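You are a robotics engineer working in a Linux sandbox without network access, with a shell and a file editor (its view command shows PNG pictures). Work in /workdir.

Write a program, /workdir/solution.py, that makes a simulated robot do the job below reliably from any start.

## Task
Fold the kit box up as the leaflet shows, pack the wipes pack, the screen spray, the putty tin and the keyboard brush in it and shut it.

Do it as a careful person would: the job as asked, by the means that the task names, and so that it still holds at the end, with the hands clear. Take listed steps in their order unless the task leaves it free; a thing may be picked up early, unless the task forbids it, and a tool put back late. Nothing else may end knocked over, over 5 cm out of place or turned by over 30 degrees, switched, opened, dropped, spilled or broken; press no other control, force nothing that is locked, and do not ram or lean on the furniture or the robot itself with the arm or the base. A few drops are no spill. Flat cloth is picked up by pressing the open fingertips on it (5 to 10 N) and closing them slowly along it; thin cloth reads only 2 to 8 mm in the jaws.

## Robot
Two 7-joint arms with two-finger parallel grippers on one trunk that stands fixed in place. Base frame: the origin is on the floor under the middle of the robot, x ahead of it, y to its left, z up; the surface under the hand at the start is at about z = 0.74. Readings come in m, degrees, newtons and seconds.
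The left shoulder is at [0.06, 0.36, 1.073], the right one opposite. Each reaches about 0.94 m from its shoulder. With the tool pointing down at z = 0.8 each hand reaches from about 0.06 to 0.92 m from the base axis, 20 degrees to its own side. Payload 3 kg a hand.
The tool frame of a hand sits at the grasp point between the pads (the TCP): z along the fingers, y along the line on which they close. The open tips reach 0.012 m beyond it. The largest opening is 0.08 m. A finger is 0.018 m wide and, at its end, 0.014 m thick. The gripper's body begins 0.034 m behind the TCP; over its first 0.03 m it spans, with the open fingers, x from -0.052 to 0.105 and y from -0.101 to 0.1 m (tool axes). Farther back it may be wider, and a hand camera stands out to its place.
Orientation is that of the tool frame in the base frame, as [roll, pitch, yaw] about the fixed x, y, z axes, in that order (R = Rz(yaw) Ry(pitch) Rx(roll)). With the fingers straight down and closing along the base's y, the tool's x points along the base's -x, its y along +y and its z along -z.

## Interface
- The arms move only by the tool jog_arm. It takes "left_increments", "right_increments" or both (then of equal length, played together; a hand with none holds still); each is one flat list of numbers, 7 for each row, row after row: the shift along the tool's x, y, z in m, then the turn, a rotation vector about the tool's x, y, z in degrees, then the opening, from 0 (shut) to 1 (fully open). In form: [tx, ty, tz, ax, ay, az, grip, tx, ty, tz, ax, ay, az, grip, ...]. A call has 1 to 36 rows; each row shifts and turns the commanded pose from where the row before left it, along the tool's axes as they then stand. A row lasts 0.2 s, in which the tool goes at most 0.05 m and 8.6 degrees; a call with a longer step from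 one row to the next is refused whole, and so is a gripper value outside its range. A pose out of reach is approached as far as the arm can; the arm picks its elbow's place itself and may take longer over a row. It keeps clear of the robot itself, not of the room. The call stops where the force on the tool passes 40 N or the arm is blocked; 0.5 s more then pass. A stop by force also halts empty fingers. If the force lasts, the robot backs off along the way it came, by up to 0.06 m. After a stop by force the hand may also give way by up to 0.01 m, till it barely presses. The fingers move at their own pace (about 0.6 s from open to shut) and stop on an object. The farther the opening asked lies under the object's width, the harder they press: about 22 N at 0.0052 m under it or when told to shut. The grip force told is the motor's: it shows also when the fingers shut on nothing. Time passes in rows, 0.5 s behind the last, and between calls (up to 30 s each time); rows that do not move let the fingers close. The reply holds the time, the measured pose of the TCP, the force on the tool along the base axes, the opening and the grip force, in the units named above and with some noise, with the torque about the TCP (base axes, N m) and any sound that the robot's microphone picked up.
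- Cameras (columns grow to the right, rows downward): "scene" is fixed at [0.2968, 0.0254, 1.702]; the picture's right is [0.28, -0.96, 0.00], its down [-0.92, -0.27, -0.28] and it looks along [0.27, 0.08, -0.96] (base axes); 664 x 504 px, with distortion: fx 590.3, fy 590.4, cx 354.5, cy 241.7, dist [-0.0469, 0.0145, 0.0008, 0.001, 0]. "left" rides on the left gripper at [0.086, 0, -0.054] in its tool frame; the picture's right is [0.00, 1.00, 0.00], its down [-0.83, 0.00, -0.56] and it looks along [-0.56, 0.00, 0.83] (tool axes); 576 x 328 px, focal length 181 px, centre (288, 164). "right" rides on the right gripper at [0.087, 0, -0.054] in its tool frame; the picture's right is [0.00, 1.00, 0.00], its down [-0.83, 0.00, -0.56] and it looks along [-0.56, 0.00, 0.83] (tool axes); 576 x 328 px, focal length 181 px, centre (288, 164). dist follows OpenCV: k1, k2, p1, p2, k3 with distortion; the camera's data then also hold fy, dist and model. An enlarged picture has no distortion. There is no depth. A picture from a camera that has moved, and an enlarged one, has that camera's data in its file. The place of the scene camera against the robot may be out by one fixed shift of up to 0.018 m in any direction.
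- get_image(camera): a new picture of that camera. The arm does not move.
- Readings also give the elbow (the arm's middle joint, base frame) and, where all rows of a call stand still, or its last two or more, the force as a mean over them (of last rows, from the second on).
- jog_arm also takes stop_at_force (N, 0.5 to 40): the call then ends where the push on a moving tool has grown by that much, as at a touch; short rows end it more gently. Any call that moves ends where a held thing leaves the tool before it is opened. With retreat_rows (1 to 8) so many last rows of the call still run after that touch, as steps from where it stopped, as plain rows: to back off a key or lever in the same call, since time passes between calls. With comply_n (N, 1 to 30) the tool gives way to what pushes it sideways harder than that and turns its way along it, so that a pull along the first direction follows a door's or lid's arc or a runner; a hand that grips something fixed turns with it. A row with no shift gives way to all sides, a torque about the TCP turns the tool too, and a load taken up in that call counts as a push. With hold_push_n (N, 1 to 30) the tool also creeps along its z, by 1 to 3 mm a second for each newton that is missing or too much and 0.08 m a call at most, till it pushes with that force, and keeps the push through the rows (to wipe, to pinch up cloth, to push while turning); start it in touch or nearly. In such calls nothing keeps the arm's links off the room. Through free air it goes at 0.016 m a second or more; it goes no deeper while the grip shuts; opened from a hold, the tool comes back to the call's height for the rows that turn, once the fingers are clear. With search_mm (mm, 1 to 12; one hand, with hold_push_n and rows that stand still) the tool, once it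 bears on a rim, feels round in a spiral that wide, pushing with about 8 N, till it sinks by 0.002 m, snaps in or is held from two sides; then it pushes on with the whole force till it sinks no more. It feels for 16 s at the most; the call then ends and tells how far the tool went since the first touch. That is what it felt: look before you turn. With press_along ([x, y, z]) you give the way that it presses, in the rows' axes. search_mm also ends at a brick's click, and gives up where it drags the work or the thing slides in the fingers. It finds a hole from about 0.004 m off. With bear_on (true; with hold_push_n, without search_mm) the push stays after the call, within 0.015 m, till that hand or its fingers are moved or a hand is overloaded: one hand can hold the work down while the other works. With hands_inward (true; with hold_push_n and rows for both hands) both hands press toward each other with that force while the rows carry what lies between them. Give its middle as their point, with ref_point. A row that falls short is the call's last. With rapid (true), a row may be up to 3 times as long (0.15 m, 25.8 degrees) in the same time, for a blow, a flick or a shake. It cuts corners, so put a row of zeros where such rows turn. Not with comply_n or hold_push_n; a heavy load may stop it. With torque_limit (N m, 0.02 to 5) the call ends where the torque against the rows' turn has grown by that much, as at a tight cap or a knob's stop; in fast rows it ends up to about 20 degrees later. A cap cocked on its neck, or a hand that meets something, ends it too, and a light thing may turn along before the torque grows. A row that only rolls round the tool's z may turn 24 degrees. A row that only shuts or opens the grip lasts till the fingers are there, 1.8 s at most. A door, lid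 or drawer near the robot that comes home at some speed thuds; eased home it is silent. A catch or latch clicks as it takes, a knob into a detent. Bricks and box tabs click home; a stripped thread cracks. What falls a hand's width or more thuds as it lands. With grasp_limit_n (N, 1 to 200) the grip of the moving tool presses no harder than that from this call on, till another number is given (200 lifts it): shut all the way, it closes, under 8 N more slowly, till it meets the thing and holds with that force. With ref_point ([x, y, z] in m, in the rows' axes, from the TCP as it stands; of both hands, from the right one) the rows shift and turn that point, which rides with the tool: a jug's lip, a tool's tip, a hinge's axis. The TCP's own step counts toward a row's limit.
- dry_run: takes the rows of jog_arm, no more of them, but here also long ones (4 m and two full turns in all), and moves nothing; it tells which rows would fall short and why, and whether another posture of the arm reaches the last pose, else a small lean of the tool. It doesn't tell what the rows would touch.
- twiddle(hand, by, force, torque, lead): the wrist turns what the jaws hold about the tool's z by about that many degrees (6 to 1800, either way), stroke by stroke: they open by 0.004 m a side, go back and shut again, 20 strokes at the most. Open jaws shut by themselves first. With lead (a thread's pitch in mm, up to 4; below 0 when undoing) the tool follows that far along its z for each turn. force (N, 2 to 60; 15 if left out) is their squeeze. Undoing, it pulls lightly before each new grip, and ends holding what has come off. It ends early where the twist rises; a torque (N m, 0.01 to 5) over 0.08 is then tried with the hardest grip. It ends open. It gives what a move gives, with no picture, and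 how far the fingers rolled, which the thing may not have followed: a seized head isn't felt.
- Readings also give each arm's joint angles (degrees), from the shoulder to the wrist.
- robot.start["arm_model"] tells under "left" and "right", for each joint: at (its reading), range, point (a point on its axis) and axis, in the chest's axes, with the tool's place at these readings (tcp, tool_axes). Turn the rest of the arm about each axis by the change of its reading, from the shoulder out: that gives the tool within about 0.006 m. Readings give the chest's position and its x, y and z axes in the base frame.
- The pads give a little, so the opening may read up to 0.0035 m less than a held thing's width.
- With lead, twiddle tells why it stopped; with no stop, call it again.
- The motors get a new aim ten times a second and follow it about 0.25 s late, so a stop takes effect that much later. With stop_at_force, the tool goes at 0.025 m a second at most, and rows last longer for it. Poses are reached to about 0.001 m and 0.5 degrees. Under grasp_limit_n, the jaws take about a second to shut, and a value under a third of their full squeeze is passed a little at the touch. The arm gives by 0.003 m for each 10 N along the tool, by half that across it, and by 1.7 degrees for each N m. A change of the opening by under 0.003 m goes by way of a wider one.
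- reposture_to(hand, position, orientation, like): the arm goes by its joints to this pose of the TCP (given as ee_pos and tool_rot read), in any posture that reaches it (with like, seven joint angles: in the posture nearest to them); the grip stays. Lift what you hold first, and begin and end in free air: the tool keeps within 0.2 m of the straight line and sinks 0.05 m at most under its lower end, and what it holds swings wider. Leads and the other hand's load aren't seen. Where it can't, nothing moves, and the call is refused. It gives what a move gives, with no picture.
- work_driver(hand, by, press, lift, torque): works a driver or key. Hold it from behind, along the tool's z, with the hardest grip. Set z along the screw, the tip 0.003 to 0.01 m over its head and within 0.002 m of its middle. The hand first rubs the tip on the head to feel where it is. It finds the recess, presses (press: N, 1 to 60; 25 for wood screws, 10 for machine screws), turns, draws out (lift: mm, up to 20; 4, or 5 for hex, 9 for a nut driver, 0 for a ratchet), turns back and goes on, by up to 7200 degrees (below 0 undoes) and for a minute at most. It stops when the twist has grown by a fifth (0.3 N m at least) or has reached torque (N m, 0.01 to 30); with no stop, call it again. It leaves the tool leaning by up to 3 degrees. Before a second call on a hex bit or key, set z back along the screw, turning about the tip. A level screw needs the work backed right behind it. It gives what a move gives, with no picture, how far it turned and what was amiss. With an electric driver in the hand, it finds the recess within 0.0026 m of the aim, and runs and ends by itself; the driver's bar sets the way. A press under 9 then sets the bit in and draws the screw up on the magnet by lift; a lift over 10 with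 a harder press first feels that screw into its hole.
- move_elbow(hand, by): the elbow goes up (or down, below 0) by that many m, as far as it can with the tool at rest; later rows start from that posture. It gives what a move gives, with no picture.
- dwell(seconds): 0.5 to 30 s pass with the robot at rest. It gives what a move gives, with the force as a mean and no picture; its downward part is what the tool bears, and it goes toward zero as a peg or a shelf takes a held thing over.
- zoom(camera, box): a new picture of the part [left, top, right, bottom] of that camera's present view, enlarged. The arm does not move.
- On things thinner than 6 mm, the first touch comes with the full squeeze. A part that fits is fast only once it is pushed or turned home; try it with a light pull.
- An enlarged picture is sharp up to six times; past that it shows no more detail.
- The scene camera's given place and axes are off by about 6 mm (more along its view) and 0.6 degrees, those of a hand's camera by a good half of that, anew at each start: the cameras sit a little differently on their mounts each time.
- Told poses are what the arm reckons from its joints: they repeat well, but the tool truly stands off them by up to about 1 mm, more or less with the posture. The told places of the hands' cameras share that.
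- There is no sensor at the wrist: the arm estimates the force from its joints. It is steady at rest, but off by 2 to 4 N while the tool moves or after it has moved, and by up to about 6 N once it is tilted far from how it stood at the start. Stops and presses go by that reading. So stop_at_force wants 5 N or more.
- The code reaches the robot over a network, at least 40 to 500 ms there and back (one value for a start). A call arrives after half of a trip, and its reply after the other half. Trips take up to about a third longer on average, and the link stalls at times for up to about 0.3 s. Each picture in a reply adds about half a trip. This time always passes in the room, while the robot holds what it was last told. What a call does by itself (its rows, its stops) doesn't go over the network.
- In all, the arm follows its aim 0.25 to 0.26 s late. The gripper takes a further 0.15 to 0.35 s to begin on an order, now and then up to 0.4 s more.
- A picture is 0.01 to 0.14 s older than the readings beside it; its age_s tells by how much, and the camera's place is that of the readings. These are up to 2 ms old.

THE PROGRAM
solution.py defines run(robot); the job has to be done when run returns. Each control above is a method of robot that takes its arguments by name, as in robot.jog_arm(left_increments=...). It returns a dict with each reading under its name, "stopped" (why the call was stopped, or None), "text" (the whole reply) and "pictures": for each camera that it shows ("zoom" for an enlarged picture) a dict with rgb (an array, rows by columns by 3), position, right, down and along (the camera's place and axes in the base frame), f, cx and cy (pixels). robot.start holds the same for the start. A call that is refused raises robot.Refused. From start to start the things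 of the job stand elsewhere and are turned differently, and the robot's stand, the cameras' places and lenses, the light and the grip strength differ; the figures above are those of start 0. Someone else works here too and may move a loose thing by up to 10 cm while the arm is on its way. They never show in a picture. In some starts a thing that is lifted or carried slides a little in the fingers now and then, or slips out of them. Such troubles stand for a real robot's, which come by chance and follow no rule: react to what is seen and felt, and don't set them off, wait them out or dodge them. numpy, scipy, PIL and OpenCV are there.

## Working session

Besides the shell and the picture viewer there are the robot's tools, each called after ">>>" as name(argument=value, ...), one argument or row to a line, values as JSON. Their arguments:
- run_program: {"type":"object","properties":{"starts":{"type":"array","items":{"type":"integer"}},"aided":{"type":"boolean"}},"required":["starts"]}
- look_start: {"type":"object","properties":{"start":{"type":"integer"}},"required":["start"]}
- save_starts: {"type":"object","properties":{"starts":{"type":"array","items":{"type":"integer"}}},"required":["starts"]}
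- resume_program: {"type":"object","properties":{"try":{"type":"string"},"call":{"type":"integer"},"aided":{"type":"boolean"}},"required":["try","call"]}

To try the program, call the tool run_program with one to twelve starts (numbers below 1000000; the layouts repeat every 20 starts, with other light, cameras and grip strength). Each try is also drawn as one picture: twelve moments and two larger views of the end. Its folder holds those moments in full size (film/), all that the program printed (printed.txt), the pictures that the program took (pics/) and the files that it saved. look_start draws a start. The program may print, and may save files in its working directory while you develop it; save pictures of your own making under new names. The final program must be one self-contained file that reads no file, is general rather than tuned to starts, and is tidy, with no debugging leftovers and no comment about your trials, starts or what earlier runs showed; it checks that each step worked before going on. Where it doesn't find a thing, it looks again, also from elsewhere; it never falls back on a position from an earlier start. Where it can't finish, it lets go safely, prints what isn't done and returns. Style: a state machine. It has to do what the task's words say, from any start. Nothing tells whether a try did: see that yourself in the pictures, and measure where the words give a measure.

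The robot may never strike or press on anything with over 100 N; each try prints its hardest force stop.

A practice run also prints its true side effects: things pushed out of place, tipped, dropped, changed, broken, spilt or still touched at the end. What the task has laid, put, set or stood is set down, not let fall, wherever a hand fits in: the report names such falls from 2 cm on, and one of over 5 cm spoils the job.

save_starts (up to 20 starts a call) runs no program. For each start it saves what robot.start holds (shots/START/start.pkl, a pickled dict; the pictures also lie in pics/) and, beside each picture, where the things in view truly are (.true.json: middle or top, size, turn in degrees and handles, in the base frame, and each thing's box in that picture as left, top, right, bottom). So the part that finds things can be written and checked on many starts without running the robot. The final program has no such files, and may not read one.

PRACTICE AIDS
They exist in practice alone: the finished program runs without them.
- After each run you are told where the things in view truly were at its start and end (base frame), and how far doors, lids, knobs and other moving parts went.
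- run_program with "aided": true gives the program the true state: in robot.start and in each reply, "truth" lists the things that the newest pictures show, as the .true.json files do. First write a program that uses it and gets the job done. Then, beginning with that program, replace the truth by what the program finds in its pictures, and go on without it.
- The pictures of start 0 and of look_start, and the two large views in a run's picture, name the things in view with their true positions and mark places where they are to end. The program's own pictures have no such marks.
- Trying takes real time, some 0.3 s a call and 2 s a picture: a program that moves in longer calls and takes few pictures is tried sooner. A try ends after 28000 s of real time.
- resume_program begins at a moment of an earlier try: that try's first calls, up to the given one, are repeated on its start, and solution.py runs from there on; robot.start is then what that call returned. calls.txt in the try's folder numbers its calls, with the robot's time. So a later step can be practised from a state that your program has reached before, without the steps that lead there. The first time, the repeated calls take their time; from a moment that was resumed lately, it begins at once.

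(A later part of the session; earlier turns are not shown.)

```bash
cd /workdir && sed -n 1,420p src/e_job.py
```

```text
# --------------------------------------------------------------------------------------- job

ALONG = upright(180)
TOWARD_FRONT, TOWARD_LID = upright(-90), upright(90)
TOE, HEEL = vec(-FINGER_WIDTH / 2, 0, 12), vec(FINGER_WIDTH / 2, 0, 12)
WALLS = [f'{side} wall' for side in SIDES.values()]
EARS = [name for name in PANELS if name.endswith('ear')]
LOCKED = WALLS + ['far front ear', 'near front ear', 'front', 'rim', 'inner']
WINGS = ['far wing', 'near wing']
LID_FLAPS = WINGS + ['flap']
CREASED = {'far wing': 75, 'near wing': 30, 'flap': 80}
RIM_Y, RIM_Z = -81.0, 52.0
WRIST = vec(0, 0, -207)
OVER_WALLS = 68.0
BETWEEN_WINGS = (-74.0, 70.5)
ARM_REACH = 770.0
TRAY = [(0, -90), (80, -60), (-80, -60)]
FOR_FOLDING = Needs(
    None, [(-95, 0), (42, 165), (0, -170)], [(146, -68, 68), (126, -140, 137), (80, -215, 331), (112, 160, 280)],
    [((-145, -24), 335, 900), ((-110, -115), 350, 900), ((0, -200), 355, 900), ((-42, -215), 335, 900)],
    [((-145, 24), 335, 900), ((42, 116), 340, 900)])
FOR_CREASING = Needs(
    0, TRAY + [(-112, 175), (-112, 265), (45, 330), (-45, 330)], [(118, -114, 350), (145, 170, 300)],
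    [((0, 270), 0, 730), ((0, -81), 395, 900)],
    [((-86, 220), 350, 900), ((-68, 260), 365, 900), ((0, 330), 350, 900), ((176, 220), 0, 700)])
FOR_PICKING = Needs(
    12, TRAY + [(-80, 84)], [(115, -120, 100), (200, 60, 370)],
    [((0, -81), 380, 900), ((40, 35), 0, 720)], [((0, 210), 370, 900), ((40, -30), 0, 720)])
FOR_SHUTTING = Needs(
    -7, TRAY + [(-80, 84)], [], [((0, -200), 400, 900)], [((-100, 330), 420, 900), ((-50, 60), 0, 640)])

# After a trouble in a state: the folds that are measured again, and the state that goes on if it is another.
FRONT_FOLDS, LID_FOLDS = ['front', 'rim', 'inner'], ['back', 'lid', 'near wing']
UNSURE = {'start_side_walls': WALLS, 'fold_side_walls': WALLS, 'start_front_wall': ['front'],
          'roll_front_wall': FRONT_FOLDS, 'lock_front_wall': FRONT_FOLDS, 'start_lid_flaps': LID_FLAPS,
          'crease_lid_flaps': LID_FLAPS, 'raise_back_wall': ['back'], 'pick_thing': ['back'], 'pack_thing': ['back'],
          'check_packing': ['back'], 'tuck_wing': LID_FOLDS, 'reach_lid': LID_FOLDS, 'shut_lid': LID_FOLDS,
          'check_lid': LID_FOLDS}
GO_BACK = {'start_side_walls': 'place_blank', 'fold_side_walls': 'place_blank', 'lock_front_wall': 'roll_front_wall',
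           'start_lid_flaps': 'make_room', 'crease_lid_flaps': 'make_room', 'pick_thing': 'check_packing',
           'pack_thing': 'check_packing', 'clear_way': 'check_packing'}
LID_SPRUNG = {'back': 48, 'lid': 25, 'near wing': 45}
Load = namedtuple('Load', 'hand home opening lift', defaults=(10,))


def lean(direction, angle):
    """Tilts an upright tool so that its wrist goes in a level direction."""
    return rot(np.cross(Z, direction), angle)


LEANING_OUT = lean(-Y, 33) @ TOWARD_FRONT


def inner_toe(s):
    """The fingertips' edge that faces the box when an ALONG hand stands on its side s."""
    return vec(s * FINGER_WIDTH / 2, 0, 12)


def edge_of(crease, length, fold):
    """Where (outward, height) the outer corner of a panel's free edge is at this fold."""
    c, s = cs(fold)
    return crease + length * c + CARD / 2 * s, CARD / 2 + length * s - CARD / 2 * c


def outside(first_length, first, total, reach, offset=CARD / 2):
    """(outward, height) of a point off the outer face of a panel that hangs on a first, folded one."""
    (c, s), (C, S) = cs(first), cs(total)
    return first_length * c + reach * C + offset * S, CARD / 2 + first_length * s + reach * S - offset * C


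class Job:
    """The state machine: each state does one step, checks it and names the next state."""

    def __init__(self, robot):
        self.robot = robot
        self.arms = Arms(robot)
        self.cameras = {'scene': Camera(10, 0.6), 'left': Camera(2.5, 0.3), 'right': Camera(2.5, 0.3)}
        self.box = self.table = None
        self.farthest = math.inf
        self.front_hand = self.lid_hand = None
        self.spots, self.facing = {}, dict.fromkeys(THINGS, 0 * X)
        self.packed, self.cleared = [], []
        self.holding = False
        self.load = self.held = self.troubled = None

    def run(self):
        state, failures = 'survey', Counter()
        while state != 'done':
            try:
                state = getattr(self, state)()
            except Trouble as trouble:
                print(f"{state.replace('_', ' ')}: {trouble}")
                self.let_go()
                if state != 'take_stock':
                    self.troubled = state
                failures[self.troubled, len(self.packed)] += 1
                if max(failures.values()) > 4:
                    print(f"not done: {self.troubled.replace('_', ' ')} and the steps after it")
                    return
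                state = 'survey' if state == 'survey' else 'take_stock'

    # ------------------------------------------------------------------------------ helpers

    def at(self, point, R, opening=None, using=TIP):
        """The pose that puts a point of the tool on a point of the box frame."""
        box = self.box
        return Pose(box.world(point - R @ using), box.axes @ R @ np.diag([1.0, box.hand, 1.0]), opening)

    def by(self, hand, x, y, z, opening=None):
        return self.arms.shifted(hand, self.box.axes @ vec(x, y, z), opening)

    def raised(self, hand, height, opening=None):
        """The hand's pose with its tips straight above, at this height at least."""
        return self.arms.shifted(hand, max(0.0, TABLE + height + 12 - self.arms.aim[hand].p[2]) * Z, opening)

    def expect(self, **folds):
        self.box = self.box.changed({name.replace('_', ' '): angle for name, angle in folds.items()})

    def view(self, camera):
        picture = self.arms.call('get_image', camera=camera)['pictures'][camera]
        view = View(picture, self.cameras[camera], self.arms.parts())
        if self.table:
            view.leave_out_wood(self.table)
        return view

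    def look(self, scans=None, views=None):
        """Measures where the box is and the folds named in scans, each among its angles."""
        views, scans = views or [self.view(hand) for hand in HANDS], scans or {}
        spreads = {'x': 10, 'y': 10, 'yaw': 3}
        locked = LOCKED if self.box.folds['inner'] == 90 else ['rim', 'inner']
        spreads.update({name: 4 for name, angle in self.box.folds.items() if angle and name not in locked})
        spreads.update(dict.fromkeys(scans, 6))

        def refine(box):
            box = box.changed({name: box.folds[name] for name in scans})
            if scans:
                place = fit_box(views, box, spreads, (12, 5)).box
                box = box.changed({name: place.value(name) for name in spreads if name not in scans})
                for name, angles in scans.items():
                    box = box.changed({name: scan_fold(views, box, name, angles)})
            return fit_box(views, box, spreads, (5, 2.5) if scans else (12, 5, 2.5))

        fit = refine(self.box)
        if fit.share < 0.7:
            fit = max(fit, refine(climb(views, self.box)), key=lambda f: f.count)
        if fit.share < 0.45 or fit.count < 40:
            raise Trouble('the box is not where it was')
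        moved = max(np.linalg.norm(fit.box.world(p) - self.box.world(p)) for p in (-90 * Y, 250 * Y))
        self.box = fit.box
        return moved

    def approach(self, paths, scans=None):
        """Brings the hands to the ends of paths(), again if the box is then seen elsewhere."""
        self.arms.spread()
        self.arms.move(paths())
        self.arms.spread()
        for _ in range(3):
            if self.look(scans) < 12:
                return
            self.arms.move({hand: path[-1:] for hand, path in paths().items()})
        raise Trouble('the box keeps moving')

    def hold(self, hand, point, R, force, opening=None, using=TIP, direction=-Z):
        """Sets the fingertips on a point of the card and keeps it pressed down."""
        self.arms.move({hand: [self.at(point + 14 * Z, R, opening, using), self.at(point + 2 * Z, R, None, using)]},
                       step=25, rest=1)
        if not self.arms.press(hand, force, direction=self.box.axes @ direction):
            raise Trouble('the holding hand found no card under it')
        if self.arms.pose(hand).p[2] < self.at(point, R, None, using).p[2] - 6:
            raise Trouble('the holding hand slid off the card')

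    def ease_off(self, hand):
        """Slowly lifts a hand that bears on the card, and goes on if it is jolted as the tips come free."""
        path = [self.by(hand, 0, 0, 20)]
        try:
            self.arms.move({hand: path}, step=5)
        except Trouble:
            self.arms.move({hand: path}, step=5)

    def skim(self, hand, pose):
        """Slides the toe of pose(height, gap) up to an edge, as low as it goes freely; tells that height."""
        arms = self.arms
        for clearance in (0.9, 1.5, 2.1):
            arms.move({hand: [pose(14, 7), pose(2.5, 7)]}, step=25, rest=1)
            height = clearance + arms.aim[hand].p[2] - arms.pose(hand).p[2]
            try:
                arms.move({hand: [pose(height, 7)]}, step=0.6)
                arms.move({hand: [pose(height, -3)]}, step=2.5, rest=1)
                return height
            except Trouble:
                arms.take_aim(hand)
        raise Trouble('the fingertips drag on the table')

    def let_go(self):
        """Puts back what a hand has taken up and lifts both hands clear of everything."""
        arms, load = self.arms, self.load
        self.holding, self.load, arms.carrying = False, None, False
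        for hand in sorted(HANDS, key=lambda hand: bool(load) and hand == load.hand):
            try:
                if load and hand == load.hand and arms.opening(hand) > 4:
                    self.put_back(load)
                elif arms.opening(hand) > max(4, arms.aim[hand].opening + 2):
                    arms.grip(hand, min(arms.opening(hand) + 16, FULL_OPENING))
                arms.move({hand: [self.raised(hand, 190)]}, step=15)
            except Trouble as trouble:
                print(f'letting go: {trouble}')

    def put_back(self, load):
        """Sets a load down where it was taken up, or on what is in the way, and opens the hand."""
        arms, (hand, home, opening, lift) = self.arms, load
        over = [home._replace(p=home.p + height * Z) for height in (lift, min(lift, 30))]
        with contextlib.suppress(Trouble):
            arms.move({hand: [self.raised(hand, over[0].p[2] - TABLE - TIP[2]), *over]}, step=20)
        arms.lower(hand, home, 10)
        arms.grip(hand, opening)

    def parked(self, hand, x=430, y=470, z=240):
        """A pose beside the table, out of the other hand's way and of the scene camera's view."""
        return Pose(vec(x, y * self.arms.chains[hand].side, TABLE + z), ALONG, FULL_OPENING)

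    def over_lid(self, box=None):
        """A height at which the fingertips pass over the whole box."""
        return max(180.0, max(corners[:, 2].max() for corners in (box or self.box).solids()) - TABLE + 25)

    def watching(self, heading=90, x=0, apart=140, height=None):
        """Poses from which both hand cameras, turned outward to this heading, see the whole box."""
        poses = {hand: self.at((x, 70 + s * apart, height or self.over_lid()), upright(s * heading), FULL_OPENING)
                 for hand, s in ((self.front_hand, -1), (self.lid_hand, 1))}
        return {hand: [self.arms.chains[hand].off_the_trunk(pose)] for hand, pose in poses.items()}

    def overlook(self, height=None):
        """Takes both hands up, over a raised lid, and to where they see the whole box."""
        height = height or self.over_lid()
        paths = self.watching(height=height)
        self.arms.move({hand: [self.raised(hand, height), *paths[hand]] for hand in HANDS})
        self.arms.spread()

    def side_hands(self):
        """The hand for each side wall, chosen so that the arms do not cross."""
        hands = (self.lid_hand, self.front_hand)
        return dict(zip((1, -1), hands if self.box.yaw * self.box.hand > 3 else hands[::-1]))

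    def stagger(self, hand):
        return 1 if hand == self.lid_hand else -1

    def best_place(self, needs):
        return choose_place(self.box, needs, self.table,
                            [bulk(name, spot) for name, spot in self.spots.items() if name not in self.packed],
                            self.farthest, [self.arms.chains[h].shoulder for h in (self.front_hand, self.lid_hand)])

    def in_tray(self, point):
        return (abs(self.box.local(point)[:2]) < (SIDE_X, BACK_Y)).all()

    def on_table(self, point):
        return point[0] > self.table.near and self.table.right < point[1] < self.table.left

    def sight(self, view, name):
        return sight(view, name, self.in_tray, CARD) or sight(view, name, self.on_table)

    def note_things(self, views, names=THINGS):
        """Notes where the views show these things; tells the names of those that they show well."""
        seen = []
        for name in names:
            sightings = [s for s in (self.sight(view, name) for view in views) if s and s.miss < 3]
            if sightings:
                self.facing[name] = 0.7 * self.facing[name] + sum(s.facing for s in sightings)
                self.spots[name] = blend(name, sightings, self.facing[name])
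                seen.append(name)
        return seen

    def find_things(self, names):
        """Looks for these things, from other places too, until all of them have been seen."""
        arms, missing = self.arms, set(names)
        for station in (None, (470, 240), (180, 220), (330, 200)):
            if missing and station:
                y, z = station
                arms.move({hand: [self.raised(hand, self.over_lid()), self.parked(hand, self.box.x + 20, y, z)]
                           for hand in HANDS})
            if missing:
                missing -= set(self.note_things([self.view(camera) for camera in self.cameras]))
        if missing:
            raise Trouble(f"not found: {', '.join(missing)}")

    @staticmethod
    def find_blank(view):
        fit = fit_box([view], search_box(view, None), {'x': 20, 'y': 20, 'yaw': 4})
        return fit.box if fit.count >= 60 else None

    def find_blank_by_hand(self):
        for hand in HANDS:
            self.arms.move({hand: [self.parked(hand, 440, 120, 300)]})
            view = self.view(hand)
            self.arms.move({hand: [self.parked(hand)]})
            if box := self.find_blank(view):
                return box
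        raise Trouble('the blank is not in view')

    # ---------------------------------------------------------------- states and their moves

    def survey(self):
        """Finds the blank and, from several views with each hand, the errors of the cameras' mounts."""
        arms = self.arms
        for hand in HANDS:
            arms.swing(hand, self.parked(hand))
        scene = self.view('scene')
        self.box = self.find_blank(scene) or self.find_blank_by_hand()
        self.lid_hand, self.front_hand = HANDS[::self.box.hand]
        views = []
        for station in ((90,), (0, 45, 140, 190), (90, 0, 205, 100), (180, -45)):
            arms.move(self.watching(*station))
            views += [self.view(hand) for hand in HANDS]
        spreads = {'x': 30, 'y': 30, 'yaw': 5}
        box = fit_box(views, climb(views, self.box), spreads, (20, 12)).box
        fit = fit_box(views, box, spreads, (12, 6, 3, 2.5), [self.cameras[hand] for hand in HANDS])
        if fit.share < 0.65:
            raise Trouble('the views of the blank do not agree')
        self.box = fit.box
        fit_box([scene], self.box, {}, (25, 12, 6, 3), [self.cameras['scene']])
        self.table = find_table([scene] + views, self.box)
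        self.note_things([scene] + views)
        return 'place_blank'

    def take_stock(self):
        """After a trouble, finds the box again and measures the folds that may have changed."""
        unsure = UNSURE.get(self.troubled, [])

        def find():
            self.overlook(self.over_lid(self.box.changed(LID_SPRUNG)) if unsure == LID_FOLDS else None)
            views = [self.view(hand) for hand in HANDS]
            guesses = [self.box, self.box.changed(LID_SPRUNG)] if unsure == LID_FOLDS else [self.box]
            self.box = max((climb(views, guess, unsure) for guess in guesses), key=lambda box: cover(views, box))
            self.look(dict.fromkeys(unsure, range(0, 101, 4)), views)

        try:
            find()
        except Trouble:
            self.arms.move({hand: [self.parked(hand)] for hand in HANDS})
            scene = self.view('scene')
            self.box = climb([scene], search_box(scene, self.box.folds, self.box.hand), unsure)
            find()
        if unsure == LID_FOLDS:
            return 'reach_lid' if self.box.folds['back'] > 70 else 'check_packing'
        return GO_BACK.get(self.troubled, self.troubled)

    def place_blank(self):
        """Pushes the blank by its edges, until both hands have room to work on it."""
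        if self.troubled:
            self.note_things([self.view(camera) for camera in self.cameras])
        for _ in range(4):
            goal = self.best_place(FOR_FOLDING)
            if goal is None:
                break
            x, y, _ = self.box.local(goal.origin)
            if y > 15:
                self.push_blank(self.front_hand, vec(0, -190, 0), -90, y)
            elif y < -15:
                self.push_blank(self.lid_hand, vec(0, FLAP_Y + FLAP_LEN, 0), 90, -y)
            else:
                self.push_blank(self.side_hands()[-1], vec(-SIDE_X - SIDE_LEN, 40, 0), 180, x)
        return 'start_side_walls'

    def push_blank(self, hand, edge, heading, distance):
        """Pushes with both fingertips on an edge of the blank that faces this heading."""
        arms, outward = self.arms, vec(*cs(heading), 0)

        def toes(z, gap):
            return self.at(edge + gap * outward + z * Z, upright(heading), FULL_OPENING, TOE)

        self.approach(lambda: {**self.watching(apart=240), hand: [toes(50, 7)]})
        floor = self.skim(hand, toes)
        arms.move({hand: [toes(floor, -distance)]}, step=6, rest=1)
        arms.move({hand: [toes(floor + 3, 6 - distance), toes(70, 6 - distance)]}, step=15)
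        self.box = self.box.changed(dict(zip('xy', self.box.world(-distance * outward))))
        arms.move(self.watching())
        self.look()

    def start_side_walls(self):
        """Breaks the two side creases, so that both walls stand off the table."""
        for _ in range(4):
            flat = [s for s, side in SIDES.items() if self.box.folds[f'{side} wall'] < 7]
            if not flat:
                return 'fold_side_walls'
            self.lever_side_wall(flat[0])
        raise Trouble('a side wall still lies flat')

    def lever_side_wall(self, s):
        """One hand pins the wall on side s while the other lifts the blank by the opposite edge."""
        arms, pinning, lifting = self.arms, self.side_hands()[s], self.side_hands()[-s]
        pin, pin_R = vec(s * 98, 24 * self.stagger(pinning), CARD), lean(s * X, 20 if s > 0 else 8) @ ALONG
        y = 24 * self.stagger(lifting)
        edge, height = edge_of(SIDE_X, SIDE_LEN, self.box.folds[f'{SIDES[-s]} wall'])
        self.approach(lambda: self.abreast({
            pinning: self.at(pin + 55 * Z, pin_R, FULL_OPENING, inner_toe(-s)),
            lifting: self.at((-s * 98, y, max(55, height + 25)), ALONG, 60, inner_toe(-s))}))
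        contact = inner_toe(-s) - (min(height, 25) if height > 6 else 0) * Z

        def beside(z, gap=6.0):
            return self.at((-s * (edge + gap), y, z), ALONG, None, inner_toe(-s))

        arms.move({lifting: [beside(height + 18)]})
        if height <= 6:
            floor = self.skim(lifting, beside)
        else:
            floor = max(2.5, height - 25)
            arms.move({lifting: [beside(floor)]}, step=15)
            arms.move({lifting: [beside(floor, -3)]}, step=3)
        self.hold(pinning, pin, pin_R, 24, using=inner_toe(-s), direction=pin_R[:, 2])
        if not arms.press(lifting, 10, 14, self.box.axes @ (s * X), give=0.45):
            raise Trouble('the lifting hand found no edge')
        crease = vec(s * SIDE_X, y, floor)
        spoke = self.box.local(arms.aim[lifting].p) + ALONG @ contact - crease

        def lifted(angle, slack=0.0):
            point = crease + rot(s * Y, angle) @ (spoke + slack * unit(spoke))
            return self.at(point, lean(X, angle / 5 if s < 0 else 0) @ ALONG, None, contact)

        arms.move({lifting: [lifted(a) for a in (1.5, *range(4, 49, 3))]}, step=12, rest=3)
        arms.move({lifting: [lifted(a) for a in (40, 34, 28, 22, 17)] + [lifted(13, 5), lifted(8, 9)]}, step=12)
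```

```bash
cd /workdir && sed -n 421,760p src/e_job.py
```

```text
        arms.move({pinning: [self.by(pinning, s, 0, 7), self.by(pinning, s * 3, 0, 19)]}, step=3)
        arms.move({pinning: [self.raised(pinning, 60)],
                   lifting: [self.raised(lifting, 60), self.at((-s * 98, y, 60), ALONG, None, inner_toe(-s))]})
        self.box = self.box.changed({f'{SIDES[s]} wall': 14.0})
        self.look({wall: range(0, 60, 3) for wall in WALLS if self.box.folds[wall]})

    def abreast(self, poses):
        """Paths to these poses on which the hands first part along x and then pass each other."""
        paths = {}
        for hand, pose in poses.items():
            now, goal = self.box.local(self.arms.aim[hand].p), self.box.local(pose.p)
            paths[hand] = [pose._replace(p=self.box.world((max(goal[0], min(now[0], -100)), now[1], goal[2]))), pose]
        return paths

    def fold_side_walls(self):
        """Squeezes both side walls well past upright, so that they spring back to nearly upright.

        The box slides toward the wall that gives first; the hands follow it and then bring it back.
        """
        arms, hands = self.arms, self.side_hands()
        start = {s: min(self.box.folds[f'{side} wall'], 70) for s, side in SIDES.items()}
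        edges = {s: edge_of(SIDE_X, SIDE_LEN, start[s]) for s in SIDES}

        def toe(s, x, z, tilt=0.0):
            return self.at((s * x, 22 * self.stagger(hands[s]), z), lean(s * X, tilt) @ ALONG, 70, inner_toe(s))

        def pushing(s, fold, squeeze):
            if fold > 80:
                c, sine = cs(fold)
                z = min(32.0, 1.5 + 44 * sine - 1.5 * c)
                tilt = min(fold - 80, 55) * (0.55 if s > 0 else 0.38)
                x = SIDE_X + (1.5 + (z - 1.5) * c) / sine
                return toe(s, x - squeeze * sine, z + squeeze * c, tilt)
            x, z = edge_of(SIDE_X, SIDE_LEN, fold)
            return toe(s, x - squeeze, float(np.clip(z - min(13, edges[s][1] - 3), 3, 32)))

        def both(steps):
            return {hands[s]: [pushing(s, max(fold, start[s]), squeeze) for fold, squeeze in steps] for s in SIDES}

        self.approach(lambda: self.abreast({hands[s]: toe(s, 100, max(55, edges[s][1] + 20)) for s in SIDES}))
        arms.move({hands[s]: [toe(s, edges[s][0] + 7, edges[s][1] + 16), pushing(s, start[s], -7)] for s in SIDES},
                  step=20)
        arms.move(both([(fold, 3) for fold in (0, 22, 30, 40, 50, 60, 70, 80, 92, 105, 118, 130)]), step=5)
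        self.expect(far_wall=130, near_wall=130)
        before = self.box
        self.look(dict.fromkeys(WALLS, range(0, 150, 5)))
        x, y, _ = before.world(before.local(self.box.origin) * X)
        self.box = before.changed({'x': x, 'y': y})
        arms.move(both([(138, 3), (144, 4), (150, 5)]), step=3)
        arms.call('dwell', seconds=10)
        arms.move(both([(138, 0), (120, -2)]), step=10)
        self.box = before
        arms.move(both([(120, -2), (100, -3), (80, -4), (70, -10)]), step=10)
        arms.move({hands[s]: [toe(s, 100, 75)] for s in SIDES})
        self.expect(far_wall=88, near_wall=88, **dict.fromkeys(EARS, -16))
        self.look(dict.fromkeys(WALLS, range(0, 100, 4)))
        if min(self.box.folds[wall] for wall in WALLS) < 72:
            raise Trouble('a side wall did not come up')
        return 'fold_front_ears'

    def sweep_ear(self, hand, s, end, top):
        """Sweeps an ear at the front (end -1) or back (end 1) of side wall s inward, up to top.

        The finger comes in over the things, then pushes low down, so that the wall is not tipped inward.
        """
        name = f"{SIDES[s]} {'back' if end > 0 else 'front'} ear"
        slope = cs(self.box.folds[f'{SIDES[s]} wall'])[0]

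        def behind(fold, gap=0.0, z=None, opening=30):
            c, sine = cs(fold)
            off = CARD / 2 + gap + (FINGER_THICKNESS + 5) * max(0.0, -c)
            point = (s * (SIDE_X + 15 * slope - 45 * sine + off * c), end * (EAR_Y + 45 * c + off * sine),
                     z or float(np.interp(fold, (-25, -5, 60), (28, 12, 22))))
            R = lean(s * X, 5 * c) @ lean(end * Y, 15 + 5 * max(0.0, -c)) @ upright(90 * end)
            return self.at(point, R, opening, TOE + s * end * opening / 2 * Y)

        fold, rest = self.box.folds[name], 0.55 * top - 5
        first, clear = fold - 10 if fold > 15 else float(np.clip(fold - 10, -42, -26)), 8 + 35 * max(slope, 0)
        self.arms.move({hand: [behind(first, clear, 68, 44), behind(first, clear, 55, 44)]})
        self.arms.move({hand: [behind(first, clear, None, 44)]}, step=15)
        self.arms.move({hand: [behind(a) for a in np.linspace(first + 10, top, 9)]}, step=15, rest=3)
        self.arms.move({hand: [behind(a) for a in np.linspace(top, rest - 10, 5)[1:]] + [behind(rest - 15, 6, 72)]},
                       step=22)
        self.box = self.box.changed({name: rest})

    def hold_base(self, goal, scans=None):
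        """The lid hand holds the base down while the front hand goes to goal()."""
        front, lid = self.front_hand, self.lid_hand
        if self.holding:
            return self.arms.move({front: [goal()]})

        def apart():
            return {hand: [self.at((self.box.local(self.arms.aim[hand].p)[0] * 0.4, y, 140), ALONG)]
                    for hand, y in ((front, -130), (lid, 140))}

        self.arms.move({hand: [self.raised(hand, 75)] + path for hand, path in apart().items()})
        self.approach(lambda: {front: [goal()], lid: [self.at((42, 116, 85), ALONG, FULL_OPENING)]}, scans)
        self.hold(lid, vec(42, 116, CARD), ALONG, 17)
        self.holding = True

    def fold_front_ears(self):
        ears = {s: f'{side} front ear' for s, side in SIDES.items()}
        scans = dict.fromkeys(ears.values(), range(-45, 100, 5))
        self.hold_base(lambda: self.at((0, -150, 110), TOWARD_FRONT, 44), scans)
        for s, ear in ears.items():
            if self.box.folds[ear] < 62:
                self.sweep_ear(self.front_hand, s, -1, 148)
        self.arms.move({self.front_hand: [self.at((0, -150, 110), TOWARD_FRONT)]})
        self.look(scans)
        if min(self.box.folds[ear] for ear in ears.values()) < 40:
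            raise Trouble('a front ear still sticks out')
        return 'start_front_wall'

    def start_front_wall(self):
        """Picks the front flaps up by their edge, a little at first, until their creases are broken."""
        hand, arms = self.front_hand, self.arms

        def toe(angle, squeeze, z=0.0):
            c, s = cs(angle)
            radius = ROLL_LEN + 1 - squeeze
            R = lean(-Y, min(1.2 * angle, 16)) @ TOWARD_FRONT
            return self.at((0, FRONT_Y - radius * c, z + radius * s), R, 0, TOE)

        self.hold_base(lambda: toe(0, -8, 60))
        arms.spread(hand)
        for angles in ((4, 8), (4, 8, 14, 20, 30, 40, 50)):
            floor = self.skim(hand, lambda z, gap: toe(0, -2 - gap, z))
            arms.press(hand, 9, 12, self.box.axes @ Y, give=0.45)
            squeeze = (arms.aim[hand].p - toe(0, 0, floor).p) @ self.box.axes @ Y
            arms.move({hand: [toe(a, squeeze + min(a, 16) / 4, floor) for a in angles]}, step=12)
            arms.move({hand: [toe(angles[-1] * 0.45, squeeze + 3, floor), toe(angles[-1] * 0.4, -10, floor)]}, step=12)
        arms.move({hand: [self.at((0, -190, 110), TOWARD_FRONT)]})
        self.expect(front=16)
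        self.look({'front': range(0, 45, 3)})
        if self.box.folds['front'] < 7:
            raise Trouble('the front wall still lies flat')
        return 'roll_front_wall'

    def astride(self, y, z, opening, tilt=0.0):
        """The front hand astride the front wall, with the tip of its outer pad at (y, z)."""
        return self.at((-42, y, z), lean(-Y, tilt) @ ALONG, opening, vec(0, -opening / 2, 12))

    def roll_front_wall(self):
        """One finger raises the front wall and rolls its inner half over the ears; the other backs the wall."""
        hand, arms = self.front_hand, self.arms

        def toe(y, z, tilt=0.0):
            opening = float(np.clip(y + 198, 0, 44))
            return self.at((-42, y, z), lean(-Y, tilt) @ ALONG, opening, vec(0, opening / 2 + FINGER_THICKNESS, 12))

        def at_edge(front, total):
            y, z = outside(FRONT_LEN, front, total, 55)
            return toe(FRONT_Y - y - 1.8, z - 13.3)

        def on_face(front, total, tilt):
            y, z = outside(FRONT_LEN, front, total, 41, -0.3)
            return toe(FRONT_Y - y, z, tilt)

        self.hold_base(lambda: toe(-205, 50))
        arms.spread(hand)
        arms.move({hand: [toe(-198, 18)]}, step=25)
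        raising = (14, 21), (20, 35), (24, 50), (26, 65), (26, 80), (26, 95), (26, 108)
        rolling = (45, 118, 0), (60, 130, 0), (72, 146, 5), (80, 160, 12), (86, 168, 16)
        sinking = ((-93, 44, 38, 16), (-86, 45, 30, 16), (-86, 40, 30, 12), (-86, 34, 30, 8), (-86, 25, 30, 4),
                   (-86, 16, 30), (-86, 14, 22))
        arms.move({hand: [at_edge(*stage) for stage in raising]}, step=10)
        arms.move({hand: [on_face(*stage) for stage in rolling]}, step=8)
        arms.move({hand: [self.astride(*stage) for stage in sinking]}, step=3)
        self.expect(**dict.fromkeys(LOCKED, 90))
        return 'lock_front_wall'

    def lock_front_wall(self):
        """Pinches the rolled wall lower and lower until its two tabs click into their slots."""
        hand, arms = self.front_hand, self.arms
        for z in (14, 10, *[8] * 7):
            with contextlib.suppress(Trouble):
                width = arms.opening(hand)
                arms.move({hand: [self.astride(-86, z, width + 4)]}, step=3, rest=1)
                arms.move({hand: [self.astride(-88, z, max(9, width - 6))._replace(opening=0)]}, step=3, rest=2)
                if arms.opening(hand) < 11:
                    arms.grip(hand, arms.opening(hand) + 0.5)
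                    arms.press(hand, 24, 5)
            if arms.clicks >= 2:
                break
        arms.move({hand: [self.astride(-94, 9, 26)]}, rest=1)
        arms.move({hand: [self.astride(-94, 70, 26), self.at((0, RIM_Y, 70), TOWARD_FRONT, FULL_OPENING)]})
        self.seat_rim()
        if arms.clicks < 2:
            raise Trouble('the tabs did not click')
        return 'make_room'

    def seat_rim(self):
        """Presses the top of the front wall level, which drives its tabs all the way home."""
        self.hold(self.front_hand, vec(0, RIM_Y, RIM_Z), TOWARD_FRONT, 22, FULL_OPENING)
        self.ease_off(self.front_hand)

    def move_box(self, needs):
        """Draws the box by its front wall to the place that suits these needs best."""
        arms, goal = self.arms, self.best_place(needs)
        if goal is None:
            return
        self.pinch_front_wall(lambda: self.watching()[self.lid_hand][0])
        start = self.box

        def carried(hand, share, height):
            box = start.changed({n: (1 - share) * start.value(n) + share * goal.value(n) for n in ('x', 'y', 'yaw')})
            pose = arms.aim[hand]
            return Pose(box.world(start.local(pose.p) + height * Z), rot(Z, box.yaw - start.yaw) @ pose.R)

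        steps = (0, 4), (0.5, 4), (1, 4), (1, 0)
        arms.move({hand: [carried(hand, *step) for step in steps] for hand in HANDS}, step=15, turn=3, rest=1)
        self.box = goal
        self.release()
        if self.look() > 20:
            raise Trouble('the box did not come along')

    def make_room(self):
        """Brings the lid onto the table, clear of the things and within reach of both hands."""
        arms = self.arms
        self.holding = False
        arms.move({hand: [self.raised(hand, 70)] for hand in HANDS}, step=20)
        arms.move(self.watching(180))
        self.find_things(THINGS)
        self.farthest = np.median([spot.p[0] for spot in self.spots.values()]) - 70
        self.move_box(FOR_CREASING)
        return 'fold_back_ears'

    def hold_front_wall(self, goal, force, scans=None):
        """The front hand stands on the front wall, leaning out of the way, while the lid hand goes to goal()."""
        front, lid = self.front_hand, self.lid_hand
        point, R = vec(0, RIM_Y - 2.5, RIM_Z), LEANING_OUT
        self.holding = False
        self.arms.move({lid: [self.raised(lid, 80)]}, step=20)
        self.approach(lambda: {front: [self.at(point + 35 * Z, R, FULL_OPENING, HEEL)], lid: [goal()]}, scans)
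        self.hold(front, point, R, force, using=HEEL)

    def fold_back_ears(self):
        hand, ears = self.lid_hand, {s: f'{side} back ear' for s, side in SIDES.items()}
        scans = dict.fromkeys(ears.values(), range(-45, 105, 5))
        self.hold_front_wall(lambda: self.at((0, 150, 130), TOWARD_LID, 44), 22, scans)
        for s, ear in ears.items():
            if self.box.folds[ear] < 75:
                self.sweep_ear(hand, s, 1, 176)
        self.ease_off(self.front_hand)
        self.arms.move({hand: [self.at((0, 170, 130), TOWARD_LID)],
                        self.front_hand: [self.raised(self.front_hand, 90)]}, step=25)
        self.look(scans)
        if min(self.box.folds[ear] for ear in ears.values()) < 65:
            raise Trouble('a back ear still sticks out')
        return 'start_lid_flaps'

    def pinch_front_wall(self, goal, x=0):
        """The front hand takes the tray by its front wall at x, while the lid hand goes to goal()."""
        hand, arms = self.front_hand, self.arms
        self.approach(lambda: {hand: [self.at((x, RIM_Y, 85), ALONG, 30)], self.lid_hand: [goal()]})
        arms.move({hand: [self.at((x, RIM_Y, 65), ALONG)]})
        if arms.lower(hand, self.at((x, RIM_Y, 26 + x / 10), ALONG), 12) > 5:
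            raise Trouble('a finger landed on the front wall')
        self.load = Load(hand, arms.aim[hand]._replace(opening=0), 30)
        arms.grip(hand, 0)
        if not 6 < arms.opening(hand) < 14:
            raise Trouble('the fingers missed the front wall')
        return arms.aim[hand]

    def carry_tray(self, path, **options):
        """Moves the front hand, which holds the tray by its front wall."""
        self.arms.move({self.front_hand: path}, **options)
        if self.arms.opening(self.front_hand) < 5:
            raise Trouble('the front wall slid out of the fingers')

    def release(self):
        """Opens the hand that holds something and lifts it off."""
        hand = self.load.hand
        self.arms.grip(hand, self.load.opening)
        self.load, self.arms.carrying = None, False
        self.arms.move({hand: [self.raised(hand, 100)]}, step=20)

    def tipped(self, pose, pivot, axis, angle, share=1.0):
        """A pose carried round a level axis of the box frame; the tool turns by a share of the angle."""
        centre, axis = self.box.world(pivot), self.box.hand * self.box.axes @ axis
        return Pose(centre + rot(axis, angle) @ (pose.p - centre), rot(axis, angle * share) @ pose.R, pose.opening)

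    def start_lid_flaps(self):
        """Breaks the creases of both wings and the flap: each is pinned while the tray is tipped toward it."""
        lid, arms = self.lid_hand, self.arms
        flat = [name for name in LID_FLAPS if self.box.folds[name] < 9]

        def lever(name, pin, R, opening, heel, outward, tip):
            arms.move({lid: [self.at(pin + 55 * Z, R, opening, heel)]})
            arms.spread(lid)
            self.hold(lid, pin, R, 28, using=heel, direction=R[:, 2])
            self.carry_tray([tip(a) for a in (10, 20, 30, 40, 50)], step=25, rest=2)
            self.carry_tray([tip(a) for a in (40, 30, 21)], step=25, rest=1)
            arms.move({lid: [self.by(lid, *(3 * outward + 10 * Z)), self.by(lid, *(8 * outward + 60 * Z))]}, step=10)
            self.carry_tray([tip(a) for a in (10, 4)], step=25)
            self.carry_tray([tip(0)], step=3, rest=1)
            self.box = self.box.changed({name: 16})

        def pitched(angle):
            back = self.tipped(self.at((0, 108, 1.5), ALONG, None, 0 * TIP), (0, FLAP_Y, 1.5), -X, angle)
            pose = self.tipped(home, (0, 108, 1.5), -X, max(0.6 * angle, angle - 14))
            return pose._replace(p=pose.p + back.p - self.box.world((0, 108, 1.5)))

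        def lever_wing(s, tilt, share):
            lever(f'{SIDES[s]} wing', vec(s * 94, 220, CARD), lean(s * X, tilt) @ ALONG, 60, inner_toe(-s), s * X,
                  lambda angle: self.tipped(home, (s * WING_X, 0, 1.5), s * Y, angle, share))

        def waiting():
            return self.at((0, 220, 110), ALONG, 60)

        if 'near wing' in flat:
            home = self.pinch_front_wall(waiting, 46)
            lever_wing(-1, 8, 0.4)
            self.release()
        if set(flat) - {'near wing'}:
            home = self.pinch_front_wall(waiting)
            if 'far wing' in flat:
                lever_wing(1, 22, 0.8)
            if 'flap' in flat:
                lever('flap', vec(0, 312, CARD), lean(Y, 10) @ TOWARD_LID, 70, HEEL, Y, pitched)
            self.release()
        arms.move({lid: [self.at((0, 300, 130), TOWARD_LID)]})
        self.look(dict.fromkeys(flat, range(0, 40, 3)))
        if min(self.box.folds[name] for name in LID_FLAPS) < 8:
            raise Trouble('a wing or the flap still lies flat')
        return 'crease_lid_flaps'

    def crease_lid_flaps(self):
        """Creases the far wing and the flap till they stay square, and the near wing so that it springs out.

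        That spring against the side wall is what keeps the lid shut.
        """
        front, lid, arms = self.front_hand, self.lid_hand, self.arms
        self.approach(lambda: {front: [self.at((0, 20, 100), TOWARD_FRONT, 60), self.at((0, 150, 80), TOWARD_FRONT)],
                               lid: [self.at((0, 330, 100), lean(Y, 22) @ TOWARD_LID, FULL_OPENING)]})
        self.hold(front, vec(0, 150, CARD), TOWARD_FRONT, 29)

        def crease(name, top, reach, tilt, lowest, finger):
            def behind(fold, squeeze):
                x, z = edge_of(0, reach, fold)
```

```bash
cd /workdir && sed -n 761,1078p src/e_job.py
```

```text
                if fold >= 90 - tilt:
                    c, s = cs(fold)
                    x, z = edge_of(0, reach - 8, fold)
                    return finger(x - squeeze * s, z + squeeze * c)
                low = max(lowest, z - 8)
                return finger(x - (z - low) * math.tan(math.radians(tilt)) - squeeze, low)

            start, rest = min(self.box.folds[name], 80), 0.55 * top
            beside = behind(start - 2, -10)
            arms.move({lid: [finger(reach + 10, 60), beside._replace(p=beside.p + 8 * Z)]}, step=25)
            arms.move({lid: [beside]}, step=3)
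            folding = [a for a in (start - 2, *range(25, top, 15), top) if a >= start - 2]
            arms.move({lid: [behind(a, 5 if a < 80 else 3.5) for a in folding]}, step=8,
                      rest=15 if name == 'flap' else 4)
            easing = [behind(a, -5) for a in np.linspace(top - 20, rest - 30, 4)]
            arms.move({lid: [*easing, finger(reach - 5, 62)]}, step=15)
            self.box = self.box.changed({name: rest})

        def at_wing(s):
            R = lean(s * X, 5) @ lean(Y, 22) @ TOWARD_LID
            return lambda out, z: self.at((s * (WING_X + out), 255, z), R, FULL_OPENING, vec(0, s * 40, 12))

        def at_flap(out, z):
            return self.at((0, FLAP_Y + out, z), lean(Y, 15) @ TOWARD_LID, 40, TOE)

        for s, side in SIDES.items():
            if self.box.folds[f'{side} wing'] < CREASED[f'{side} wing']:
                crease(f'{side} wing', 170 if s > 0 else 100, 38.2, 5, 5, at_wing(s))
        if self.box.folds['flap'] < CREASED['flap']:
            crease('flap', 170, FLAP_LEN, 15, 5.5, at_flap)
        self.ease_off(front)
        arms.move({front: [self.raised(front, 100)], lid: [self.raised(lid, 110)]}, step=20)
        self.look(dict.fromkeys(LID_FLAPS, range(0, 110, 4)))
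        if any(self.box.folds[name] < least for name, least in CREASED.items()):
            raise Trouble('a wing or the flap did not stay up')
        return 'raise_back_wall'

    def raise_back_wall(self):
        """Tips the tray onto its back, which creases the back wall and leaves the lid off the table."""
        front, lid, arms = self.front_hand, self.lid_hand, self.arms
        home = self.pinch_front_wall(lambda: self.at((0, 260, 130), TOWARD_LID))
        arms.move({lid: [self.parked(lid)._replace(p=self.box.world((60, 560, 260)))]})
        poses = [self.tipped(home, (0, BACK_Y, 1.5), -X, a) for a in range(0, 91, 10)]
        poses = [pose for pose in poses if np.linalg.norm(pose.p + pose.R @ WRIST - arms.chains[front].shoulder) < 745]
        self.carry_tray(poses[1:], rest=15)
        self.carry_tray(poses[-2:0:-1])
        arms.lower(front, home, 12)
        self.release()
        self.seat_rim()
        self.expect(back=35)
        arms.move(self.watching())
        self.look({'back': range(0, 60, 3)})
        if self.box.folds['back'] < 17:
            raise Trouble('the back wall did not stay up')
        return 'pick_thing'

    def plan_grasp(self, name):
        """The best grasp of a thing where it was last seen, with a hand that reaches it if either does."""
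        spot = self.spots[name]
        reach = {hand: self.reach(hand, spot.p) for hand in HANDS}
        hands = sorted((hand for hand in HANDS if reach[hand] < max(720, min(reach.values()) + 1)), key=reach.get)
        return choose_grasp(name, spot, hands, self.relief(name))

    def relief(self, name):
        """The box and all things but this one."""
        return Relief(self.box.solids() + [bulk(other, spot) for other, spot in self.spots.items() if other != name])

    def reach(self, hand, point):
        return np.linalg.norm((point - self.arms.chains[hand].shoulder)[:2])

    def pick_thing(self):
        """Takes up the next thing, looking at it from close by until it is seen to lie still.

        One that is hemmed in even after the box was drawn away from it waits for its neighbours.
        """
        arms = self.arms
        name = min((name for name in THINGS if name not in self.packed),
                   key=lambda name: name in self.cleared and self.plan_grasp(name).tight)
        self.find_things([name])
        for _ in range(6):
            spot, (hand, pose, shift, tight) = self.spots[name], self.plan_grasp(name)
            if self.reach(hand, spot.p) > ARM_REACH:
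                self.draw_nearer(hand, name)
                continue
            if tight and self.cleared.count(name) < 2 and not self.in_tray(spot.p):
                self.cleared.append(name)
                return 'clear_way'
            hover = pose._replace(p=pose.p + 55 * Z)
            if np.linalg.norm(arms.aim[hand].p - hover.p) < 6 and abs(to_rotvec(arms.aim[hand].R.T @ pose.R)[2]) < 20:
                break
            self.fly(hand, hover)
            loose = [other for other, there in self.spots.items() if not self.in_tray(there.p)]
            if name in loose and name not in self.note_things([self.view(hand)], loose):
                self.find_things([name])
        else:
            raise Trouble(f'the {name} does not lie still')
        arms.settle(hand)
        arms.move({hand: [hover, pose._replace(p=pose.p + 20 * Z)]}, step=20)
        if arms.lower(hand, pose) > 4:
            raise Trouble(f'a finger landed on something beside the {name}')
        width = shape(name, spot.on_edge).size[1]
        self.load = Load(hand, Pose(pose.p + shift, pose.R, 0), width + 6)
        arms.move({hand: [arms.shifted(hand, shift, width + 7)]}, step=6, rest=1)
        arms.grip(hand, 0)
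        if abs(arms.opening(hand) - THINGS[name].size[2] + 1.5) < 4:
            self.topple(hand, name)
            raise Trouble(f'the {name} stood on edge')
        arms.carrying, self.facing[name] = True, 0 * X
        arms.move({hand: [self.raised(hand, 25)]}, step=10, rest=1)
        if abs(arms.opening(hand) - width + 2) > 6:
            raise Trouble(f'the {name} is not in the fingers')
        lying = pose.R.T @ spot.R
        squared = rot(Z, -wrap(math.degrees(math.atan2(lying[1, 0], lying[0, 0])), 180)) @ lying
        self.held = (name, Spot(pose.R.T @ (spot.p - pose.p - shift) * (1, 0, 1), squared))
        return 'pack_thing'

    def topple(self, hand, name):
        """Lays a thing that stands on edge between the fingers flat, toward the side with more room."""
        arms, (_, width, thickness) = self.arms, THINGS[name].size
        across, relief = arms.aim[hand].R[:, 1] * width, self.relief(name)
        way = min(across, -across, key=lambda way: relief.crowding(bulk(name, self.spots[name]) + 0.8 * way))
        self.load = None
        arms.grip(hand, thickness + 11)
        top = arms.shifted(hand, (width - 8 - GRIP_HEIGHT) * Z)
        arms.move({hand: [top, top._replace(p=top.p + 0.85 * way)]}, step=5, stop_at_force=10)

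    def clear_way(self):
        """Draws the box away from a thing that lies too close to it to be grasped."""
        self.overlook()
        self.move_box(FOR_PICKING)
        self.arms.move({self.front_hand: [self.at((0, RIM_Y, 100), ALONG)]})
        self.seat_rim()
        return 'check_packing'

    def draw_nearer(self, hand, name):
        """Sets the leaning fingertips on a thing that lies too far to be grasped and slides it closer."""
        arms, spot = self.arms, self.spots[name]
        kind = shape(name, spot.on_edge)
        top = spot.p + spot.R @ vec(*kind.body.mean(0)[:2], kind.size[2])
        way = (arms.chains[hand].shoulder - top) * (1, 1, 0)
        excess = np.linalg.norm(way) - ARM_REACH
        R = lean(unit(way), min(25.0, 3 + excess / 3.5)) @ ALONG
        self.fly(hand, Pose(top - R @ TIP + 25 * Z, R, 0))
        arms.move({hand: [arms.shifted(hand, -20 * Z)]}, step=10, rest=1)
        if arms.press(hand, 6):
            arms.move({hand: [arms.shifted(hand, (excess + 30) * unit(way))]}, step=8, rest=1)
        arms.move({hand: [self.raised(hand, 90)]}, step=20)
        arms.move({hand: [Pose(arms.aim[hand].p + 90 * unit(way), ALONG, FULL_OPENING)]})
        self.find_things([name])

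    def fly(self, hand, goal):
        """Takes a hand to a goal, over the lid unless it is near already; the other hand makes way."""
        arms, other = self.arms, HANDS[hand == 'left']
        if np.linalg.norm(arms.aim[other].p - self.parked(other).p) > 5:
            arms.move({other: [self.raised(other, self.over_lid()), self.parked(other)]})
        if np.linalg.norm(arms.aim[hand].p - goal.p) > 35 or abs(to_rotvec(arms.aim[hand].R.T @ goal.R)[2]) > 30:
            high = self.raised(hand, self.over_lid())
            arms.move({hand: [high, goal._replace(p=vec(*goal.p[:2], TABLE + self.over_lid() + TIP[2]))]})
            arms.spread(hand)
        arms.move({hand: [goal]}, step=30)

    def entry(self, name):
        """The x at which a thing goes down into the tray: midway between a wall and its neighbour, if it has one."""
        x, y = THINGS[name].slot
        for other in self.packed:
            if THINGS[other].slot[1] * y > 0:
                side = np.sign(x)
                return side * (SIDE_X - CARD / 2 + (side * self.in_box(other)[:, 0]).max()) / 2
        return x

    def in_box(self, name):
        """The corners of a thing, where it was last seen, in the box frame."""
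        return self.box.local(bulk(name, self.spots[name]))

    def way_to_slot(self, hand, name, grip):
        """The path to over a thing's slot that keeps clearest of the lid: straight, round it or over it."""
        lifted, hover = self.raised(hand, OVER_WALLS), self.at((*THINGS[name].slot, OVER_WALLS), ALONG)
        x, y, _ = self.box.local(lifted.p)
        paths = [[lifted, hover]]
        for out in (150, 175, 200):
            paths.append([lifted, lifted._replace(p=lifted.p + max(0, out - x) * self.box.axes @ X),
                          self.at((out, min(y, 60), OVER_WALLS), ALONG), hover])
        paths.append([self.raised(hand, self.over_lid()), self.at((*THINGS[name].slot, self.over_lid()), ALONG), hover])
        relief, points = Relief(self.box.solids()), np.concatenate([*underside(50), bulk(name, grip)])
        farthest = max(ARM_REACH - 15, self.reach(hand, lifted.p))

        def crowding(path):
            poses = self.arms.plan_rows({hand: path}, 10, 8)[hand]
            return sum(max(0, relief.crowding(pose.p + points @ pose.R.T) - 4)
                       + 5 * max(0, self.reach(hand, pose.p) - farthest) for pose in poses)

        return min(paths, key=crowding)

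    def pack_thing(self):
        """Carries the thing round the lid, sees how it sits in the fingers and sets it down in its slot."""
        arms, hand, (name, grip) = self.arms, self.load.hand, self.held
        kind, self.load = THINGS[name], self.load._replace(lift=self.over_lid())
        arms.move({hand: self.way_to_slot(hand, name, grip)}, step=25, rest=1)
        arms.settle(hand)
        tool, view = arms.pose(hand), self.view(hand)
        guess = Spot(tool.p + tool.R @ grip.p, tool.R @ grip.R)
        hull, _ = patch(view, kind, OVER_WALLS, lambda point: np.linalg.norm(point - tool.p) < 60)
        if hull is None or abs(arms.opening(hand) - kind.size[1] + 2) > 6:
            raise Trouble(f'the {name} has left the fingers')
        spot = fit_thing(view, kind, hull, guess, vec(6, 0, 2, 0, 0, 0), UP_AND_DOWN).spot
        corners = self.box.local(bulk(name, spot))
        resting = tool.p - self.box.axes @ (*corners.mean(0)[:2], corners[:, 2].min() - CARD)

        def over(x, height):
            return Pose(resting + self.box.axes @ (x, kind.slot[1], height), self.at(Z, ALONG).R)

        arms.move({hand: [over(self.entry(name), corners[:, 2].min())]})
        if arms.lower(hand, over(self.entry(name), 5), 8) > 4:
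            raise Trouble(f'the {name} met something on its way down')
        arms.move({hand: [over(kind.slot[0], 5)]}, step=3)
        arms.lower(hand, over(kind.slot[0], -1), 8)
        self.release()
        self.packed.append(name)
        self.facing[name] = 3 * spot.R[:, 0]
        return 'check_packing'

    def in_place(self, name):
        corners, (near, far) = self.in_box(name), BETWEEN_WINGS
        off = abs(corners.mean(0)[:2] - THINGS[name].slot)
        return near < corners[:, 0].min() and corners[:, 0].max() < far and (off < (10, 20)).all()

    def check_packing(self):
        """Looks into the tray; what does not lie flat in it, clear of the wings and the flap, is packed again."""
        self.overlook()
        views = [self.view(hand) for hand in HANDS]
        self.look(views=views)
        seen = {*self.note_things(views)}
        self.find_things(set(self.packed) - seen)
        placed = [name for name in THINGS if name in seen.union(self.packed) and self.in_place(name)]
        astray, self.packed = set(self.packed) - set(placed), placed
        if astray:
            raise Trouble(f"not in its place: {', '.join(astray)}")
        return 'pick_thing' if len(self.packed) < len(THINGS) else 'turn_to_shut'

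    def turn_to_shut(self):
        """Draws the packed box out to where the lid hand has room behind the lid."""
        self.arms.move(self.watching(180))
        self.move_box(FOR_SHUTTING)
        return 'tuck_wing'

    def behind_lid(self, back, fold, reach, x, tilt, depth=28.0):
        """One fingertip on the lid's outer face, the other at x beside the near wing, depth mm past the lid."""
        y, z = outside(BACK_LEN, back, back + fold, reach, -depth)
        roll = math.degrees(math.asin((depth + CARD / 2) / FULL_OPENING))
        R = rot((0, *cs(back + fold)), roll) @ lean(Y, tilt) @ TOWARD_LID
        return self.at((x, BACK_Y + y, z), R, FULL_OPENING, TOE - FULL_OPENING / 2 * Y)

    def on_lid(self, fold):
        return self.behind_lid(90, fold, 100, -85, 15, -CARD / 2)

    def tuck_wing(self):
        """One finger lifts the lid from behind and the other keeps the near wing in as it comes down."""
        lid, arms, behind = self.lid_hand, self.arms, self.behind_lid
        low, wing = min(self.box.folds['back'], 45) - 5, min(self.box.folds['near wing'], 60) - 4
        self.hold_front_wall(lambda: self.at((0, 320, 230), TOWARD_LID, FULL_OPENING), 27)
        arms.move({lid: [behind(low, 0, 190, -118, 42), behind(low, 0, 147, -118, 42)]})
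        arms.spread(lid)
        self.expect(back=45, lid=18)
        raising = ((44, 1, 147, -118, 42), (58, 2, 145, -118, 45), (72, 4, 140, -118, 50), (85, 6, 135, -118, 56),
                   (87, 6, 100, -118, 56), (90, 15, 100, -118, 60), (90, 30, 100, -118, 60, 29 * cs(wing)[1]))
        arms.move({lid: [behind(*stage) for stage in raising]}, step=25, rest=1)
        arms.settle(lid)
        try:
            arc = [(-WING_X - 29 * cs(a)[0] + extra, 29 * cs(a)[1])
                   for a, extra in zip(np.linspace(wing, 90, 5), np.linspace(-2, 3.5, 5))]
            arms.move({lid: [behind(90, 30, 100, x, 60, depth) for x, depth in arc]}, step=6, rest=1)
            lowering = [behind(90, fold, 100, -71, 90 - fold) for fold in (45, 55, 64)]
            arms.move({lid: lowering}, step=10, stop_at_force=12)
        except Trouble:
            arms.move({lid: [self.by(lid, -50, 0, 0)]}, step=10)
            raise
        self.expect(back=90, lid=64, near_wing=90)
        arms.move({lid: [behind(90, 64, 100, -85, 25, depth) for depth in (15, -CARD / 2)]}, step=10)
        arms.move({self.front_hand: [self.tucking(-67, 65), self.tucking(-90, 65)]}, step=5)
        return 'shut_lid'

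    def reach_lid(self):
        """Brings both hands back to a lid that has stayed half shut."""
        front, lid = self.front_hand, self.lid_hand
        self.approach(lambda: {front: [self.tucking(-130, 120)], lid: [self.on_lid(30)]})
        self.arms.move({front: [self.tucking(-100, 64)], lid: [self.on_lid(fold) for fold in (45, 55, 65)]}, step=10)
        return 'shut_lid'

    def tucking(self, y, z):
        return self.at((0, y, z), LEANING_OUT, FULL_OPENING, TOE)

    def shut_lid(self):
        """Presses the lid down while the other hand steers the flap in behind the front wall."""
        front, lid, arms = self.front_hand, self.lid_hand, self.arms
        arms.settle(lid)
        arms.move({lid: [self.on_lid(71)]}, step=5, stop_at_force=18)
        arms.move({front: [self.tucking(-68, 64)]}, step=4, rest=1)
        arms.move({lid: [self.on_lid(75), self.on_lid(80)]}, step=5, stop_at_force=18)
        arms.move({front: [self.tucking(-95, 70), self.tucking(-130, 120)]}, step=15)
        arms.move({lid: [self.on_lid(85), self.on_lid(90)]}, step=5, stop_at_force=18)
        self.expect(lid=90)
        arms.move({lid: [self.by(lid, 0, 0, -2)]}, step=2, rest=20)
        arms.move({lid: [self.by(lid, 0, 0, 12)]}, step=4)
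        arms.move({lid: [self.raised(lid, 110), *self.watching()[lid]]})
        self.seat_rim()
        return 'check_lid'

    def check_lid(self):
        """Sees that the lid has stayed down, with both wings inside."""
        self.arms.move({hand: [self.raised(hand, 120)] + path for hand, path in self.watching().items()})
        self.look({'lid': range(30, 93, 3), 'back': range(30, 93, 3), **dict.fromkeys(WINGS, range(0, 100, 15))})
        if min(self.box.folds[name] for name in ['back', 'lid'] + WINGS) < 80:
            raise Trouble('the lid is not shut')
        return 'done'


def run(robot):
    Job(robot).run()
```

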